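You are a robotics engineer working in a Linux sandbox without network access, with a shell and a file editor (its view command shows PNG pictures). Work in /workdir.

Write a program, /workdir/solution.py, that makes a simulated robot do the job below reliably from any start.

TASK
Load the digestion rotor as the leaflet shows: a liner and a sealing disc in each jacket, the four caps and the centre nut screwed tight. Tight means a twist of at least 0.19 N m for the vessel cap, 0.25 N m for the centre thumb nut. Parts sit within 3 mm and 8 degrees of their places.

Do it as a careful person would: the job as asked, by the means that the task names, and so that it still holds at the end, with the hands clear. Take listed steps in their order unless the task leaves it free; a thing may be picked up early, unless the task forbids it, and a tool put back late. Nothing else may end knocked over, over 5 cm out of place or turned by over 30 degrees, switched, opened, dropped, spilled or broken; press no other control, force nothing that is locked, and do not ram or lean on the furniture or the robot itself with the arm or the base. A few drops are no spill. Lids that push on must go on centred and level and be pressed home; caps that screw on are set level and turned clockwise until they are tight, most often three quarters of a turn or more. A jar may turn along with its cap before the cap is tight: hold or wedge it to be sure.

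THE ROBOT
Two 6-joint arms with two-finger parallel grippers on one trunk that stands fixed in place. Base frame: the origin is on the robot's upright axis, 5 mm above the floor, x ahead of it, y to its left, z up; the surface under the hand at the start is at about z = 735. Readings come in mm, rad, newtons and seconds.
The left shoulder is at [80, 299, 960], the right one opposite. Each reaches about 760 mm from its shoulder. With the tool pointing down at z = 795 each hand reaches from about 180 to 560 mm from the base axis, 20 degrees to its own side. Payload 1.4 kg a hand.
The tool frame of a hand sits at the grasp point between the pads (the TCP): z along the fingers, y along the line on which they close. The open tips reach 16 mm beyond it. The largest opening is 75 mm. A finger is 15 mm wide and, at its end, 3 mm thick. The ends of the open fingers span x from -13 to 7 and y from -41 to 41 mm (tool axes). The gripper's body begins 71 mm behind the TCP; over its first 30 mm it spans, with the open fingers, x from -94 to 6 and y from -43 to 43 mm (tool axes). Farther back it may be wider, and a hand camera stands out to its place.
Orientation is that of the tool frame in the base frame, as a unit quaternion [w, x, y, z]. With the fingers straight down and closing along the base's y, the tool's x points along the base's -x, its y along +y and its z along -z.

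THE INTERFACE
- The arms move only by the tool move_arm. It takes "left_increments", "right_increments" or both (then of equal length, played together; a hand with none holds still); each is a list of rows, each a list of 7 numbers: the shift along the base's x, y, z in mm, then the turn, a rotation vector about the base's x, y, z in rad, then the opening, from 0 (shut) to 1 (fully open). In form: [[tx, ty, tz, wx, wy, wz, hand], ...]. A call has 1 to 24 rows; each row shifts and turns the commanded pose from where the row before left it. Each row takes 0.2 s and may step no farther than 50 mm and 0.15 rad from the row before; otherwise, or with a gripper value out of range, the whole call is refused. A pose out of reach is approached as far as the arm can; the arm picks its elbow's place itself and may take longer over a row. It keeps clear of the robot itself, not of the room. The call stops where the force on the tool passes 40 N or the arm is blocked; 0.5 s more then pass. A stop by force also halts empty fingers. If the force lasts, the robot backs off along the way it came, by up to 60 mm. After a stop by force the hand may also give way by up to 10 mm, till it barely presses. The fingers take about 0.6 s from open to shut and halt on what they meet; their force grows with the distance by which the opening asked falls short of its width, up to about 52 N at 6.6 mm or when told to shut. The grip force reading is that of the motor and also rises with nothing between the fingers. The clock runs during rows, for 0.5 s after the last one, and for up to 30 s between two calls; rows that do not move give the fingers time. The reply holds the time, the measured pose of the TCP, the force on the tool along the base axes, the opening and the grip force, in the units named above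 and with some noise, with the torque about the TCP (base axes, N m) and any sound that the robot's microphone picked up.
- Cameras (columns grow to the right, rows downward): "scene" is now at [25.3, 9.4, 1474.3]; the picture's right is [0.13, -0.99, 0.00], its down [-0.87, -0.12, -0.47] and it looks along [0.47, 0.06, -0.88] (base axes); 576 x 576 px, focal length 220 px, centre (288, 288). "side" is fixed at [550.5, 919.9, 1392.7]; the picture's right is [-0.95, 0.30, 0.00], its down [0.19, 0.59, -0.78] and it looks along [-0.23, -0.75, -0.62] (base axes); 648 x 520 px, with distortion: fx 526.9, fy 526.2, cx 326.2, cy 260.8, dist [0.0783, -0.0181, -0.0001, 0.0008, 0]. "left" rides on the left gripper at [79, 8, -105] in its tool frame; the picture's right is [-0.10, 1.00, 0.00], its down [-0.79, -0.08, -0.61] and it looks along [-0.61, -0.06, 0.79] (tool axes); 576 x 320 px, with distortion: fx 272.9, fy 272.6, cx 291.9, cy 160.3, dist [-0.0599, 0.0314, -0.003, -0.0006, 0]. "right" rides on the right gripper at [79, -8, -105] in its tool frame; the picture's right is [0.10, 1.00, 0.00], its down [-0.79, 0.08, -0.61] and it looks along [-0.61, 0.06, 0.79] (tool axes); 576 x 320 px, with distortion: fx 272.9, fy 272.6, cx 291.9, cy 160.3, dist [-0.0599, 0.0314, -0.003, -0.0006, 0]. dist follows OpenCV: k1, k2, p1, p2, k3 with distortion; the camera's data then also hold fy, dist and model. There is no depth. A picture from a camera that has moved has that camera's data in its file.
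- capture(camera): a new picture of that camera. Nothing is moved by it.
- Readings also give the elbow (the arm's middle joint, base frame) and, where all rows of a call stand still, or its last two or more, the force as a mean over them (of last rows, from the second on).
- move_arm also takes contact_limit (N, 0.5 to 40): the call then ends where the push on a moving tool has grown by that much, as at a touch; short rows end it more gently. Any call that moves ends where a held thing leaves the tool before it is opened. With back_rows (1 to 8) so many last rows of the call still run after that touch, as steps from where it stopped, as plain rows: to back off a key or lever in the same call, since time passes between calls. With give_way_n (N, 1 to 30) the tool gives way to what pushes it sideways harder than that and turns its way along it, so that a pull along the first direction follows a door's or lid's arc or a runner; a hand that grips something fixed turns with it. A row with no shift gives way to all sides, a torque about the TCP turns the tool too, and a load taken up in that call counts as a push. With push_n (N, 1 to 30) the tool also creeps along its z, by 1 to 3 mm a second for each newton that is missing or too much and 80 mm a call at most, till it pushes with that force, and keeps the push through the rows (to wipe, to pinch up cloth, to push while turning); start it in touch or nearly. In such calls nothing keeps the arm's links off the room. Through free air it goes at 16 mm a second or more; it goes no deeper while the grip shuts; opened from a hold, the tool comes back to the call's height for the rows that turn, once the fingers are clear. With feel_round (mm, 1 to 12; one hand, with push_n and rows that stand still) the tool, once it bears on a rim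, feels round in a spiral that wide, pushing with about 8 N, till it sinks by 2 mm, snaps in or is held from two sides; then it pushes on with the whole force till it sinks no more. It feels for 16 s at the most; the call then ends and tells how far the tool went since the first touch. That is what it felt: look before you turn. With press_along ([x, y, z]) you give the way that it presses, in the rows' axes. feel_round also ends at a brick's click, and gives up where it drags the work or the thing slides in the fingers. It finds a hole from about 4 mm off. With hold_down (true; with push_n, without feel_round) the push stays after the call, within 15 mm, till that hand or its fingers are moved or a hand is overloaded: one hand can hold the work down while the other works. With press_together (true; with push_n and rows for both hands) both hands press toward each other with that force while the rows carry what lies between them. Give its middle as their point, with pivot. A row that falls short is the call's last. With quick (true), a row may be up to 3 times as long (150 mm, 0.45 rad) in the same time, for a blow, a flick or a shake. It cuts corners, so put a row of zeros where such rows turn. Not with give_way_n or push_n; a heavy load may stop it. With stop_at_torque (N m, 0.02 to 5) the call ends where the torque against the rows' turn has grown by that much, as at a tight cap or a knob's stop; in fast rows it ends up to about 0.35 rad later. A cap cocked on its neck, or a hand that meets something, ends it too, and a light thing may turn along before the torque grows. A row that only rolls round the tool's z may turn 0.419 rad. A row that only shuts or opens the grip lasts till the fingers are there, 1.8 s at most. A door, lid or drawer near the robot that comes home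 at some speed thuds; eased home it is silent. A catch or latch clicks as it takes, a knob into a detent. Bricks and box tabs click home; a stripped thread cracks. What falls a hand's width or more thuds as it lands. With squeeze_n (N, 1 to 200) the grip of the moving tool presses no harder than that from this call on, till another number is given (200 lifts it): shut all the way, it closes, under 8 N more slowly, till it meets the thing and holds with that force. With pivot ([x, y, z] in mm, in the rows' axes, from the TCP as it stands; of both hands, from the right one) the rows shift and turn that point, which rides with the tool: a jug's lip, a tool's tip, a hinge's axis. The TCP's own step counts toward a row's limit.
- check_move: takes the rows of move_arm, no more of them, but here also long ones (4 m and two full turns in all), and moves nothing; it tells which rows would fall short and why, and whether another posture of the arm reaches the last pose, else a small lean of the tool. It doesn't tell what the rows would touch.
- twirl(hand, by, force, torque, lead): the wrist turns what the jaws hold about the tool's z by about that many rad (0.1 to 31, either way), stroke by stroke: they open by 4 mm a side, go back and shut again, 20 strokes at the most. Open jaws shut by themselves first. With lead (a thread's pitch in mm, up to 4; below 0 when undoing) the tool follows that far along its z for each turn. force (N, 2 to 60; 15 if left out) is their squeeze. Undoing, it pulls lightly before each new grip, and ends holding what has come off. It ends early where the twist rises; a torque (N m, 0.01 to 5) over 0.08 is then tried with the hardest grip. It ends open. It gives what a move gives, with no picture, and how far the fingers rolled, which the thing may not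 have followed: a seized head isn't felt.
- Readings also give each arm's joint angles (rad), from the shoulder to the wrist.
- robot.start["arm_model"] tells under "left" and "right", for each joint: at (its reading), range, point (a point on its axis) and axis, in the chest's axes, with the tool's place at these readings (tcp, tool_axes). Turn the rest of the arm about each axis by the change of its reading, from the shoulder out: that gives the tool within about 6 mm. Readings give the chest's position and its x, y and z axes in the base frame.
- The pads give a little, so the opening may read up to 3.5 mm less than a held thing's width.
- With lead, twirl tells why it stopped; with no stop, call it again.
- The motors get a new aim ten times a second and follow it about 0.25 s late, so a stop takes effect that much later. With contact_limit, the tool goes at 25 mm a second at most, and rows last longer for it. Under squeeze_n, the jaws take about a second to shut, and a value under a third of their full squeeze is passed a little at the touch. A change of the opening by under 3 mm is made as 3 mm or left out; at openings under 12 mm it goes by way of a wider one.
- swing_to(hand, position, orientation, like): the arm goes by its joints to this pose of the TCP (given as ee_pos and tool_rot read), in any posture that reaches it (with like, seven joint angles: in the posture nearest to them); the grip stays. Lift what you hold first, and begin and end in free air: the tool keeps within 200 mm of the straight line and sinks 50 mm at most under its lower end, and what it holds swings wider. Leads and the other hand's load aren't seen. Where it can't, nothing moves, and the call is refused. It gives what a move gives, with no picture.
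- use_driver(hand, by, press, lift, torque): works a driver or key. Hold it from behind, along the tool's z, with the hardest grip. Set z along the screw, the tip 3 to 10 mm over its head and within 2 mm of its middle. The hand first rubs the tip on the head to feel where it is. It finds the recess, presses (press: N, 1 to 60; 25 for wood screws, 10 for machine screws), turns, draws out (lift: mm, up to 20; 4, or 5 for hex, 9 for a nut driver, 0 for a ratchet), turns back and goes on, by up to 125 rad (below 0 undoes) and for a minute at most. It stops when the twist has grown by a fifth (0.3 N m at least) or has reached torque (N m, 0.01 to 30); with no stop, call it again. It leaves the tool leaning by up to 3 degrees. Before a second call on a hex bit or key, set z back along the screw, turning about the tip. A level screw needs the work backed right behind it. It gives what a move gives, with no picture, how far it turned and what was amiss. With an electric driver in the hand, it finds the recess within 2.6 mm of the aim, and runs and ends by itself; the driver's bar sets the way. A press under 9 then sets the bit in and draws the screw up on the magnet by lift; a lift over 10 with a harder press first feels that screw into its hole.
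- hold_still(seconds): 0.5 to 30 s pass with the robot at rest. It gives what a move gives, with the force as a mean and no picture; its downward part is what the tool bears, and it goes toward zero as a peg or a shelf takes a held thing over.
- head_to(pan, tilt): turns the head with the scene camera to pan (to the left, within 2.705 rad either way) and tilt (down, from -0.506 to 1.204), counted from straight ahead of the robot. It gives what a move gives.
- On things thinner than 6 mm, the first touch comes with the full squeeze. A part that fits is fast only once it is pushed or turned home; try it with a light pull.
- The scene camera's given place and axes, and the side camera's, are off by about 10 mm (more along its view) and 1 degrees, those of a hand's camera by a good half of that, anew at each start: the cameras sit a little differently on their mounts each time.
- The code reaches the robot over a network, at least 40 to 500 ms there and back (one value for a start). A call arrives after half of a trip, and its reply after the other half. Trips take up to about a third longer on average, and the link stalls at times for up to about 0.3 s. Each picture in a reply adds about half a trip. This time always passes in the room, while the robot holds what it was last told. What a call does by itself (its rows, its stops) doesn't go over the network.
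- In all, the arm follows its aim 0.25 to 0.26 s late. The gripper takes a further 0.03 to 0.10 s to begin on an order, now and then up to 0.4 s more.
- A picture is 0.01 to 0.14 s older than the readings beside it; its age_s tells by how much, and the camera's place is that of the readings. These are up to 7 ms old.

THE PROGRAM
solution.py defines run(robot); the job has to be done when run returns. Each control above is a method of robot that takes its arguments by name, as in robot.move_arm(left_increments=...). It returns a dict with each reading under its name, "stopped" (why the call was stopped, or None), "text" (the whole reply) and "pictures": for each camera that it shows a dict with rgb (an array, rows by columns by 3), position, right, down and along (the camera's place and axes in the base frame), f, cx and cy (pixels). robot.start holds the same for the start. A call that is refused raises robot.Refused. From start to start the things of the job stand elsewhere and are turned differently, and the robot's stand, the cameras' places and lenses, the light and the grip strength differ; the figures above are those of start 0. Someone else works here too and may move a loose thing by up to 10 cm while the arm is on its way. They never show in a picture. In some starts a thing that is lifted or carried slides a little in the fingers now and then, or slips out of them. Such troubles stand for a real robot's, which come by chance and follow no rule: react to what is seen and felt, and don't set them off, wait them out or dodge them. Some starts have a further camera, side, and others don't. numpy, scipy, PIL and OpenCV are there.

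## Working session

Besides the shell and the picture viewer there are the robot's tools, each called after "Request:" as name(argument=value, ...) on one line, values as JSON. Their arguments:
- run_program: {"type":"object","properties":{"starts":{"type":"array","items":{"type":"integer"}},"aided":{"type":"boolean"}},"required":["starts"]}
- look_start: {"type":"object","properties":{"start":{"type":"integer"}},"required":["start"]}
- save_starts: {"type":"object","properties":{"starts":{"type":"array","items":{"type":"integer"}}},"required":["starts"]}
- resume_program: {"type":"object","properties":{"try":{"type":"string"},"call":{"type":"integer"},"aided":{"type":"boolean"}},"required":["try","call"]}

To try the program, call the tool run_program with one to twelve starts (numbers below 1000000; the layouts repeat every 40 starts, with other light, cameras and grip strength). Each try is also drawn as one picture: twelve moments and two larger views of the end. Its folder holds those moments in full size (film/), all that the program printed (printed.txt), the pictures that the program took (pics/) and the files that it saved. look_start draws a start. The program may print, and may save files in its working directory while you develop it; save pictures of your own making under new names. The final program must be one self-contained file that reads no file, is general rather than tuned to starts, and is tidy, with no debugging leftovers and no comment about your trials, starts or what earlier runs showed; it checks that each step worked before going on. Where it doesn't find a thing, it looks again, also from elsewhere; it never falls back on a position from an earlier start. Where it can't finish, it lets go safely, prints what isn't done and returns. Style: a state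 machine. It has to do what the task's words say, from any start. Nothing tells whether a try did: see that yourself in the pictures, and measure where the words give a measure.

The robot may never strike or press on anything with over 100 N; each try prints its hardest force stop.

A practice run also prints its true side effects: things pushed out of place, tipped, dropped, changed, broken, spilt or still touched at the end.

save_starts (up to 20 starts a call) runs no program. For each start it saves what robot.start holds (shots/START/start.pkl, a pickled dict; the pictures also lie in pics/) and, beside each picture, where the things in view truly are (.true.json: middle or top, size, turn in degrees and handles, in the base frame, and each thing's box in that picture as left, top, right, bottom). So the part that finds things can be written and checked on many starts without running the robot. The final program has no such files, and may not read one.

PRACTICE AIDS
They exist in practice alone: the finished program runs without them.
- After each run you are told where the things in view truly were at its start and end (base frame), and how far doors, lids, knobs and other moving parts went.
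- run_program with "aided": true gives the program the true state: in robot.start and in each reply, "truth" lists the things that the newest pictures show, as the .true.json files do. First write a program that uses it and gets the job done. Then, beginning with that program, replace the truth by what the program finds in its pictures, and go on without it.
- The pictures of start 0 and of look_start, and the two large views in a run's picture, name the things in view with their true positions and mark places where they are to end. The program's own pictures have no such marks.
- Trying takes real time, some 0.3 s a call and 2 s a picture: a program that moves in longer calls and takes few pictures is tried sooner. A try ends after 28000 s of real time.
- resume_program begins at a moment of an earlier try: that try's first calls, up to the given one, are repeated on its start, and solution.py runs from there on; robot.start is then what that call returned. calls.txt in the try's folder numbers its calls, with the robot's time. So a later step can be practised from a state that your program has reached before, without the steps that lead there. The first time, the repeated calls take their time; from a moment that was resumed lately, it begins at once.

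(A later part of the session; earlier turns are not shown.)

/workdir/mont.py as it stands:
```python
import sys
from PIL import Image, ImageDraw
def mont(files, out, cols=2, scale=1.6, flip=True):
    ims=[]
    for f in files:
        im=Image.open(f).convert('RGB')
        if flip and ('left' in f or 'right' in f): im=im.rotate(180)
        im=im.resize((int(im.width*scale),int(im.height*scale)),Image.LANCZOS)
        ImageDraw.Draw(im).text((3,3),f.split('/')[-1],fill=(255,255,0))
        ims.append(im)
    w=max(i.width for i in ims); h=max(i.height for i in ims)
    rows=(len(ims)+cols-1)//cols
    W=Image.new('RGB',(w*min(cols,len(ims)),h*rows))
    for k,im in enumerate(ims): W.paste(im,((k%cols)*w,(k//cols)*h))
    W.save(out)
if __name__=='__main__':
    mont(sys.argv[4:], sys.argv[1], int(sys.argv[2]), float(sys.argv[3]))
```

View /workdir/v/a.png

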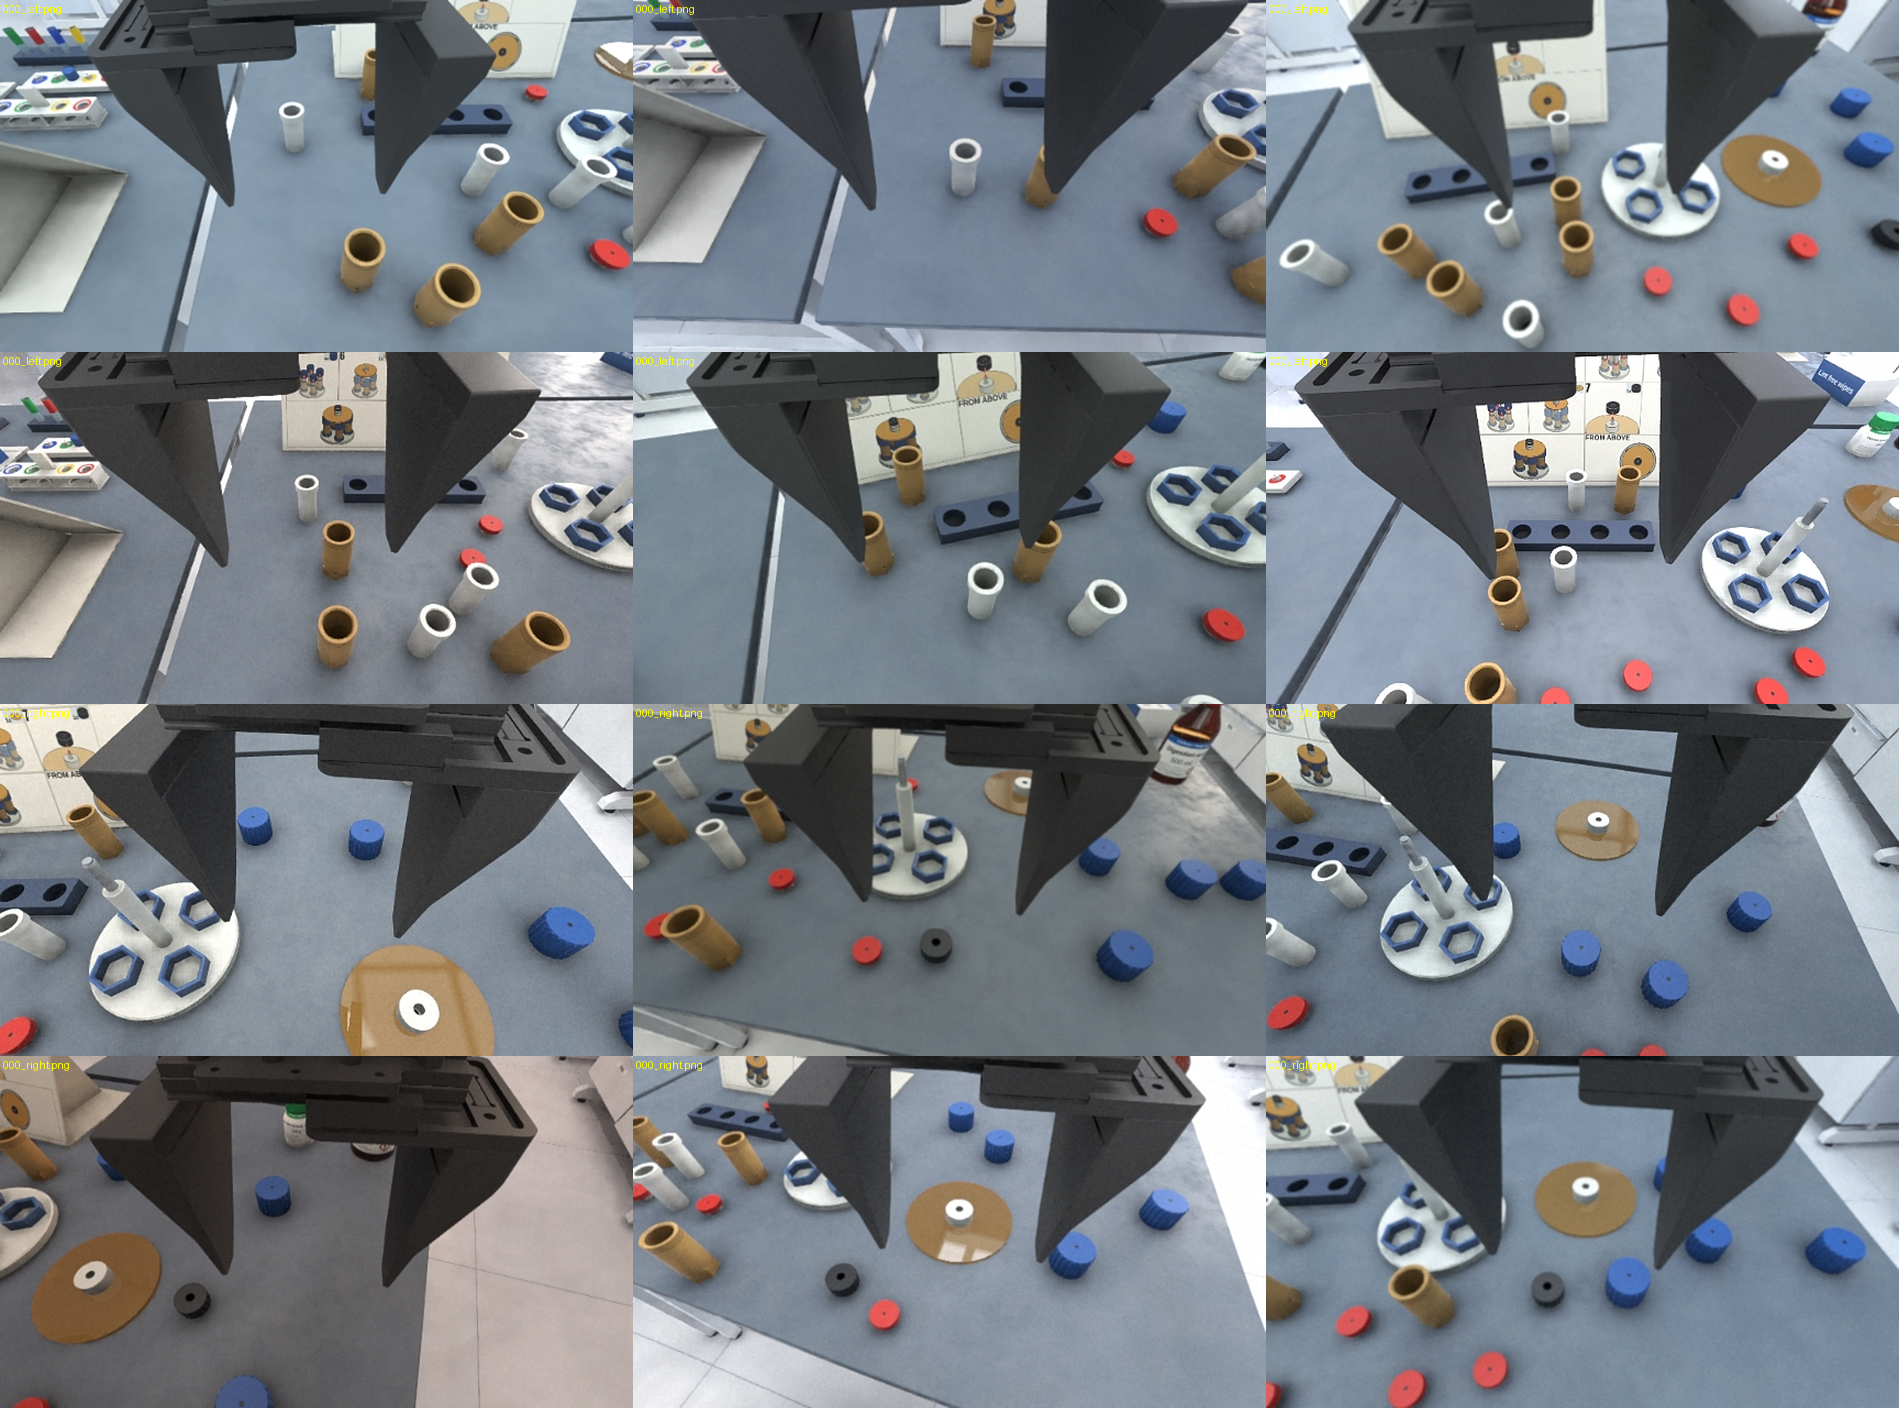

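```bash
cd /workdir; cat > dev/base.py <<'E'
import math
import time
import numpy as np
import cv2
from scipy.spatial.transform import Rotation as Rot

PI = math.pi
DOWN = np.diag([-1.0, 1.0, -1.0])


def rotm(v):
    return cv2.Rodrigues(np.asarray(v, float).reshape(3))[0]


def rotv(R):
    return Rot.from_matrix(R).as_rotvec()


def quat2m(q):
    return Rot.from_quat([q[1], q[2], q[3], q[0]]).as_matrix()


def rx(a):
    c, s = math.cos(a), math.sin(a)
    return np.array([[1, 0, 0], [0, c, -s], [0, s, c]])


def ry(a):
    c, s = math.cos(a), math.sin(a)
    return np.array([[c, 0, s], [0, 1, 0], [-s, 0, c]])


def rz(a):
    c, s = math.cos(a), math.sin(a)
    return np.array([[c, -s, 0], [s, c, 0], [0, 0, 1]])


def tool_R(yaw, tilt=0.0):
    return rz(yaw) @ ry(-tilt) @ DOWN


ARM_BASE = {'left': np.array([60.0, 300.0, 960.0]), 'right': np.array([60.0, -300.0, 960.0])}
UPPER, FORE, FORE_BEND, LINK = 264.0, math.hypot(245, 60), math.atan2(60, 245), 74.0
WRIST_TO_TCP = np.array([44.0, 0.0, 166.3])
Q_LO = np.array([-2.58, -1.535, 0.035, -1.535, -1.535, -2.059])
Q_HI = np.array([2.58, 2.059, 3.054, 1.535, 1.535, 2.059])


def fk(side, q):
    a, s, e, w, b, c = q
    f = s + e - FORE_BEND
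    pitch = s + e + w - PI
    r = 20 + UPPER * math.sin(s) + FORE * math.sin(f) - LINK * math.sin(pitch)
    h = UPPER * math.cos(s) + FORE * math.cos(f) - LINK * math.cos(pitch)
    R = rz(a) @ ry(pitch) @ rx(b) @ rz(c) @ DOWN
    return ARM_BASE[side] + [r * math.cos(a), r * math.sin(a), h] + R @ WRIST_TO_TCP, R


def ik(side, p, R):
    w = p - R @ WRIST_TO_TCP - ARM_BASE[side]
    a = math.atan2(w[1], w[0])
    M = rz(-a) @ R @ DOWN
    pitch, b, c = math.atan2(M[0, 2], M[2, 2]), -math.asin(np.clip(M[1, 2], -1, 1)), math.atan2(M[1, 0], M[1, 1])
    r = math.hypot(w[0], w[1]) - 20 + LINK * math.sin(pitch)
    h = w[2] + LINK * math.cos(pitch)
    cb = (r * r + h * h - UPPER ** 2 - FORE ** 2) / (2 * UPPER * FORE)
    if abs(cb) > 1:
        return None
    bend = math.acos(cb)
    s = math.atan2(r, h) - math.atan2(FORE * math.sin(bend), UPPER + FORE * cb)
    e = bend + FORE_BEND
    return np.array([a, s, e, pitch + PI - s - e, b, c])


def read_q(side, d):
    j = d[side + '_joint angles']; g = 1 if side == 'left' else -1
    return np.array([-g * j[0], j[1], j[3], j[4], g * (j[5] - PI / 2), g * j[6]])


def ok_q(q, m=0.03):
    return q is not None and (q > Q_LO + m).all() and (q < Q_HI - m).all() and q[2] > 0.5
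E
cat > dev/h0.py <<'E'
import pickle
np.set_printoptions(precision=3, suppress=True, linewidth=200)
LOG = []
class H:
    def __init__(s, robot, side):
        s.r = robot; s.side = side; s.upd(robot.start); s.cq = s.q.copy(); s.g = 1.0
    def upd(s, d):
        s.d = d; s.p = np.array(d[s.side + '_ee_pos']); s.R = quat2m(d[s.side + '_tool_rot']); s.q = ik(s.side, s.p, s.R)
    def path(s, qs, **kw):
        rows = []; p0, R0 = fk(s.side, s.cq)
        for q in qs:
            p, R = fk(s.side, q); rows.append([float(v) for v in list(p - p0) + list(rotv(R @ R0.T)) + [s.g]]); p0, R0 = p, R
        for i in range(0, len(rows), 24):
            d = s.r.move_arm(**{s.side + '_increments': rows[i:i + 24]}, **kw)
            if d['stopped']: print('STOP', d['text'])
        s.cq = np.array(qs[-1]); s.upd(d)
        return d
    def goq(s, q, extra=1):
        n = 1
        while True:
            qs = [s.cq + (q - s.cq) * (i / n) for i in range(n + 1)]; P = [fk(s.side, x) for x in qs]
            if all(np.linalg.norm(a[0] - b[0]) < 45 and np.linalg.norm(rotv(a[1] @ b[1].T)) < 0.14 for a, b in zip(P, P[1:])): break
            n += 1
        return s.path(qs[1:] + [q] * extra)
    def go(s, p, R):
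        q = ik(s.side, np.array(p, float), R)
        if not ok_q(q): return None
        return s.goq(q)
    def grip(s, g):
        s.g = g; return s.path([s.cq])
    def cap(s, tag, cam=None):
        cam = cam or s.side
        c = s.r.capture(camera=cam)['pictures'][cam]
        LOG.append(dict(tag=tag, cam=cam, side=s.side, pic=c, d={k: v for k, v in s.d.items() if k not in ('pictures', 'truth')}, cq=s.cq.copy()))
def dump():
    pickle.dump(LOG, open('log.pkl', 'wb'))
E
cat > dev/e2.py <<'E'

def run(robot):
    L = H(robot, 'left'); R = H(robot, 'right')
    print(L.q, read_q('left', robot.start), R.q, read_q('right', robot.start))
    for h in (L, R):
        for g in (0.8, 0.6, 0.4, 0.2, 0.0, 1.0):
            d = h.grip(g); h.cap('gap'); print(g, d[h.side + '_finger_gap'], d[h.side + '_grip_force'])
    rng = np.random.default_rng(0)
    C = np.array([420, 48, 760.])
    park = {'left': np.array([0.7, 0.0, 1.6, 1.3, 0, 0]), 'right': np.array([-0.7, 0.0, 1.6, 1.3, 0, 0])}
    L.goq(park['left']); R.goq(park['right']); L.cap('scene', 'scene'); L.cap('side', 'side')
    for h in (L, R):
        n = 0
        while n < 26:
            az = math.atan2(*(C - ARM_BASE[h.side])[1::-1])
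            yaw = az + rng.uniform(-1.8, 1.8); tilt = rng.uniform(-0.5, 0.6)
            Rt = tool_R(yaw, tilt) @ rx(rng.uniform(-.25, .25))
            ray = Rt @ np.array([-0.3 + rng.uniform(-.15, .15), rng.uniform(-.25, .25), 0.9]); ray /= np.linalg.norm(ray)
            cam = C - ray * rng.uniform(230, 380); p = cam - Rt @ [79, 0, -105]
            near = np.linalg.norm(p[:2] - C[:2]) < 110
            if p[2] < (950 if near else 880) or cam[2] < 930 or cam[0] < 170: continue
            q = ik(h.side, p, Rt)
            if not ok_q(q): continue
            low = [fk(h.side, h.cq + (q - h.cq) * t)[0] for t in np.linspace(0, 1, 15)]
            if any(x[2] < (945 if np.linalg.norm(x[:2] - C[:2]) < 110 else 870) for x in low): continue
            d = h.goq(q); h.cap('rotor'); n += 1
            print(h.side, p, 'lag', (h.cq - h.q) * 1000, d[h.side + '_force'], d[h.side + '_wrist_torque'])
        h.goq(np.r_[h.cq[0], 0.0, 1.6, 1.3, 0, 0]); h.goq(park[h.side])
    dump()
    h = R
    h.goq(np.array([0.0, 0.6, 1.2, 1.0, 0, 0]))
    for j in range(6):
        st = [0.003, 0.003, 0.004, 0.006, 0.006, 0.006][j]
        out = []
        for sg in [1] * 7 + [-1] * 7:
            q = h.cq.copy(); q[j] += sg * st; h.path([q]); out.append((h.cq - h.q)[j] * 1000)
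        print('joint', j, st, np.round(out, 1))
    print(robot.check_move(right_increments=[[300, 0, 0, 0, 0, 0, 1]])['text'])
    print(robot.check_move(right_increments=[[0, 0, 0, 0, 0, 0, 1]]))
E
cat dev/base.py dev/h0.py dev/e2.py > solution.py
```

```text
(no output)
```

Request:
run_program(starts=[0])

```text
start 0: the program ran to its end; ended at 304 s after 223 calls; force stops 0; side effects: none; picture: runs/006_start0/film.png
truly, at the start (base frame, mm): pressure jacket middle [410.0, 337.0, 775.0], turned -40.0 degrees; sample liner middle [451.0, 263.0, 771.0], turned -116.0 degrees; sealing disc middle [207.0, -15.0, 744.0], turned 150.0 degrees; pressure jacket middle [598.0, 395.0, 775.0], turned 15.0 degrees; sample liner middle [316.0, 394.0, 771.0], turned -119.0 degrees; sealing disc middle [370.0, 199.0, 744.0], turned 57.0 degrees; pressure jacket middle [445.0, 482.0, 775.0], turned 100.0 degrees; sample liner middle [371.0, 492.0, 771.0], turned -125.0 degrees; sealing disc middle [605.0, 32.0, 744.0], turned 71.0 degrees; pressure jacket middle [678.0, 99.0, 775.0], turned -111.0 degrees; sample liner middle [255.0, 209.0, 771.0], turned 98.0 degrees; sealing disc middle [298.0, 8.0, 744.0], turned -138.0 degrees; rotor shield middle [426.0, -161.0, 747.0], turned -88.0 degrees; vessel cap middle [255.0, -85.0, 754.0], turned -103.0 degrees; vessel cap middle [465.0, -337.0, 754.0], turned 78.0 degrees; vessel cap middle [584.0, -360.0, 754.0], turned -101.0 degrees
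truly, at the end (base frame, mm): pressure jacket middle [410.0, 337.0, 775.0], turned -40.0 degrees; sample liner middle [451.0, 263.0, 771.0], turned -116.0 degrees; sealing disc middle [207.0, -15.0, 744.0], turned 150.0 degrees; pressure jacket middle [598.0, 395.0, 775.0], turned 15.0 degrees; sample liner middle [316.0, 394.0, 771.0], turned -119.0 degrees; sealing disc middle [370.0, 199.0, 744.0], turned 57.0 degrees; pressure jacket middle [445.0, 482.0, 775.0], turned 100.0 degrees; sample liner middle [371.0, 492.0, 771.0], turned -125.0 degrees; sealing disc middle [605.0, 32.0, 744.0], turned 71.0 degrees; pressure jacket middle [678.0, 99.0, 775.0], turned -111.0 degrees; sample liner middle [255.0, 209.0, 771.0], turned 98.0 degrees; sealing disc middle [298.0, 8.0, 744.0], turned -138.0 degrees; rotor shield middle [426.0, -161.0, 747.0], turned -88.0 degrees; vessel cap middle [255.0, -85.0, 754.0], turned -103.0 degrees; vessel cap middle [465.0, -337.0, 754.0], turned 78.0 degrees; vessel cap middle [584.0, -360.0, 754.0], turned -101.0 degrees
5.894   7.652  -8.638  -8.2    -2.424] [2.2, 3.7, 1.0] [-0.09, 0.05, 0.01]
right [288.251 -18.886 954.831] lag [-10.869 -13.992   5.513   9.091  15.204   1.129] [2.9, 4.5, 0.5] [-0.02, -0.05, 0.04]
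right [299.577  45.588 988.323] lag [ 1.718 11.555 -7.154  2.943  6.155  6.657] [-1.6, -4.5, -1.9] [0.05, -0.05, -0.05]
right [ 370.098   39.635 1002.209] lag [  4.796 -11.692  10.569 -10.485 -10.291   3.999] [0.7, 1.1, 0.0] [0.05, 0.06, 0.0]
right [325.413  18.394 951.239] lag [  5.028 -15.345   4.956  -2.591 -10.168  -8.69 ] [2.9, 6.1, 1.2] [-0.02, 0.09, 0.0]
right [311.827 -92.868 929.216] lag [ -3.667 -10.497   4.668  -2.996  10.387  -1.743] [-0.1, 1.7, -0.8] [-0.03, -0.07, -0.02]
right [284.326 -41.446 946.536] lag [ -2.955  12.118 -12.173   2.836  -2.051   0.359] [-1.1, -2.7, -1.4] [0.08, 0.02, 0.03]
right [314.238 -45.746 955.083] lag [ -4.382 -11.136   6.884 -11.907  12.552   6.884] [2.4, 2.7, 0.8] [-0.06, 0.03, -0.04]
right [374.899 -55.792 934.242] lag [ -0.327  15.207 -18.943  12.283 -10.509  -8.707] [-6.5, -4.0, -1.3] [0.05, 0.0, 0.04]
right [ 467.142 -103.554  950.142] lag [-6.059 13.086 -7.061  3.043 10.136  7.833] [-7.6, -2.6, -4.0] [-0.03, -0.08, -0.07]
right [407.463 -74.057 897.035] lag [  4.845 -15.941   5.541  -9.124   9.483   4.177] [3.4, 0.8, -0.5] [-0.06, 0.03, -0.07]
right [406.838 -68.098 978.465] lag [ -5.784 -19.187  -4.712  -0.794  -7.394  -3.268] [3.5, 2.0, 0.0] [0.0, 0.06, 0.05]
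right [340.473   5.514 967.033] lag [  0.123  -9.89    4.227  14.678 -11.057  -2.364] [4.2, 2.5, 1.5] [0.09, -0.03, 0.04]
right [350.082  -8.277 956.69 ] lag [  4.059  14.69  -12.081  12.277 -15.396  12.111] [-4.0, -5.2, -3.0] [0.11, -0.05, -0.02]
joint 0 0.003 [-1.   0.9  2.2  5.   2.7  4.2  4.9  2.8  1.6 -1.3 -0.8 -3.1 -4.6 -3.1]
joint 1 0.003 [11.5 12.9 15.4 18.9 21.4 15.5 17.6 15.  12.   8.6  5.6  2.1  1.2 -1.8]
joint 2 0.004 [ -2.3   3.6   4.8   0.5  -2.1   1.5  -4.3  -8.3 -11.5  -3.9  -7.  -11.2 -12.9 -11.7]
joint 3 0.006 [  5.1  10.7   8.    9.    9.2   7.1   4.8   0.5  -5.1  -9.1  -4.8 -13.1 -17.4  -7.8]
joint 4 0.006 [  4.8   9.1  12.9  10.8   5.9  12.2   5.2   1.6  -4.6  -3.7 -10.1  -7.8 -14.1 -11.8]
joint 5 0.006 [ 3.6  8.7  9.4  7.1  5.9  4.7  6.6  0.6 -2.2 -8.2 -8.2 -6.  -3.7 -9. ]
right hand would fall short: row 1 (row 1: the arm can't take that pose from this posture; short by 233.0 mm and 0.0 rad; no clear posture reaches the last pose from here)
{'stopped': None, 'text': 'every row is in reach', 'every row is in reach': '', 'pictures': {}}
```

```bash
cd /workdir; head -44 runs/006_start0/printed.txt; P=runs/006_start0/pics; ls $P/*.png | wc -l; python3 mont.py v/a.png 3 1.1 $(ls $P/*_left.png | sed -n 2,16p); python3 mont.py v/b.png 2 1.5 $(ls $P/*_scene.png $P/*_side.png | tail -2)
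```

```text
[-0.069  0.161  1.539  1.429  0.013  0.069] [-0.068  0.161  1.538  1.429  0.012  0.068] [ 0.615  0.394  1.419  1.316 -0.011 -0.611] [ 0.614  0.394  1.417  1.318 -0.01  -0.611]
0.8 60.1 0.2
0.6 44.9 0.0
0.4 30.0 0.0
0.2 14.9 0.0
0.0 0.0 40.0
1.0 74.8 0.0
0.8 60.1 0.1
0.6 44.9 0.2
0.4 30.0 0.1
0.2 14.9 0.1
0.0 0.0 40.0
1.0 75.0 0.1
left [402.982 232.883 916.032] lag [ -9.259   7.99   18.098 -15.286 -10.956  -7.114] [0.4, -0.1, 1.5] [0.06, 0.07, 0.03]
left [285.251 158.87  948.829] lag [-11.804 -13.094   5.566  -7.303  16.047  12.419] [3.4, -1.2, 0.4] [-0.02, 0.01, 0.0]
left [382.631  33.1   983.524] lag [ -5.188  20.796 -20.423  16.056   8.838   9.728] [0.0, 0.0, 0.6] [-0.09, 0.0, -0.03]
left [464.476 142.503 967.928] lag [  3.476  12.686  -6.109   1.327 -11.368  -4.944] [-6.1, 1.9, -2.0] [0.08, -0.05, 0.04]
left [322.465 117.448 969.101] lag [-15.684 -15.12   10.883  -6.613  16.507  11.321] [3.3, -1.3, 1.1] [-0.04, 0.07, -0.06]
left [408.797  45.101 979.161] lag [-4.741  6.367  8.324 -6.452  4.745 -9.503] [2.0, -0.1, 1.8] [0.02, 0.09, 0.07]
left [334.59  205.03  915.072] lag [  4.845  -8.43    5.186 -16.014 -13.315   5.368] [3.4, -1.2, 1.3] [0.06, 0.07, 0.04]
left [411.989 160.273 917.044] lag [ -5.53   15.957 -16.011  10.289  13.364  -6.11 ] [-5.1, 1.3, -0.6] [-0.05, -0.04, 0.06]
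left [420.546 175.31  917.489] lag [  6.298   9.014  -2.029   2.942 -12.366  -4.712] [-6.6, -1.1, -1.3] [0.04, -0.06, 0.01]
left [410.072 108.286 985.572] lag [ -1.765 -13.412  -1.574  -6.603   9.615   4.866] [5.0, -0.6, 1.1] [-0.04, 0.08, -0.04]
left [350.536  86.888 975.632] lag [ -2.778 -18.455  11.119  -5.602  14.629   5.992] [4.4, -0.9, 1.3] [-0.03, 0.09, -0.07]
left [345.787  12.599 989.37 ] lag [ -5.732  16.162 -13.28    6.888  13.419  -3.537] [-4.3, 5.8, -2.8] [-0.08, 0.03, -0.01]
left [360.012  68.431 988.829] lag [  3.869 -19.429   8.316   4.719  -9.228   9.967] [5.0, -2.8, 0.3] [0.06, -0.07, -0.04]
left [355.824 195.676 892.496] lag [  2.068 -12.242   6.574 -11.067 -11.822  -2.75 ] [1.9, -1.8, 0.1] [0.06, 0.02, 0.06]
left [363.118 147.788 936.756] lag [ -6.97   18.651 -13.154   8.822  13.89   -7.603] [-4.4, 2.3, -1.9] [-0.06, -0.03, 0.01]
left [334.633  89.784 996.374] lag [ -3.595  -6.314 -21.369  11.61   11.562   5.438] [1.5, 0.5, -1.6] [-0.07, 0.0, -0.04]
left [331.114 127.277 999.608] lag [ -1.947 -14.292  13.716 -10.51  -10.499 -12.773] [3.1, -2.9, 1.1] [0.07, 0.02, 0.05]
left [405.607 143.752 994.524] lag [ 4.632 11.715 -6.197  4.056 -9.019  8.359] [-0.1, -0.8, 0.2] [0.11, -0.04, -0.05]
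left [392.839 199.782 910.963] lag [ 11.919 -13.07    8.679  -5.577 -15.634 -15.589] [4.7, -1.9, 0.7] [0.08, 0.08, 0.07]
left [479.967 106.822 968.001] lag [ -6.185  20.329 -13.523   6.664  14.471  -4.186] [-5.9, 3.1, -3.2] [-0.1, -0.03, 0.01]
left [404.406 198.924 916.137] lag [  2.896 -16.22   14.258 -13.241  -8.404   5.571] [6.2, -1.9, -1.1] [0.04, -0.06, -0.01]
left [440.057 144.871 965.501] lag [ -5.937  14.244 -13.095   6.534   8.798  -8.087] [-3.1, 1.4, -2.4] [-0.08, -0.02, 0.0]
left [413.321 129.109 980.446] lag [ -4.634  21.741 -26.735  19.111  12.89    5.68 ] [-5.2, 3.2, -2.2] [-0.05, -0.01, -0.05]
left [318.77   61.521 958.9  ] lag [ -4.861 -14.706   3.297  -4.747   6.058   6.87 ] [3.5, -2.4, 0.4] [0.0, 0.09, -0.04]
left [289.299  48.101 964.484] lag [ -1.671 -13.077   7.647 -10.919 -10.598  -7.362] [3.1, -2.8, 2.5] [0.03, 0.01, 0.0]
left [289.583  63.539 942.071] lag [ -1.233  -8.829   3.317 -10.797  -8.698 -12.419] [2.3, -3.3, 1.2] [0.08, 0.0, 0.05]
right [468.276   1.222 972.432] lag [  2.564  23.476 -25.247   7.4    11.568   4.538] [-5.1, -4.2, -2.7] [-0.06, -0.04, -0.05]
right [348.732 -64.476 968.19 ] lag [  5.856 -25.052  23.694 -14.155 -12.128  -6.308] [4.2, 2.7, 1.8] [-0.03, 0.06, 0.03]
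right [281.151  -9.543 925.474] lag [  3.115 -18.887  14.564 -12.889  -7.14   -0.231] [2.4, 3.0, 0.2] [-0.03, 0.12, 0.03]
right [386.707 -51.795 969.621] lag [-9.999  8.233 -7.594  2.626 13.238 13.109] [-5.1, -3.5, -1.2] [-0.01, -0.1, -0.06]
right [339.683  62.416 979.654] lag [  6.006  10.257 -11.139  -3.27   -8.205  -5.909] [-5.9, -8.7, -4.3] [0.02, 0.01, 0.06]
70
```

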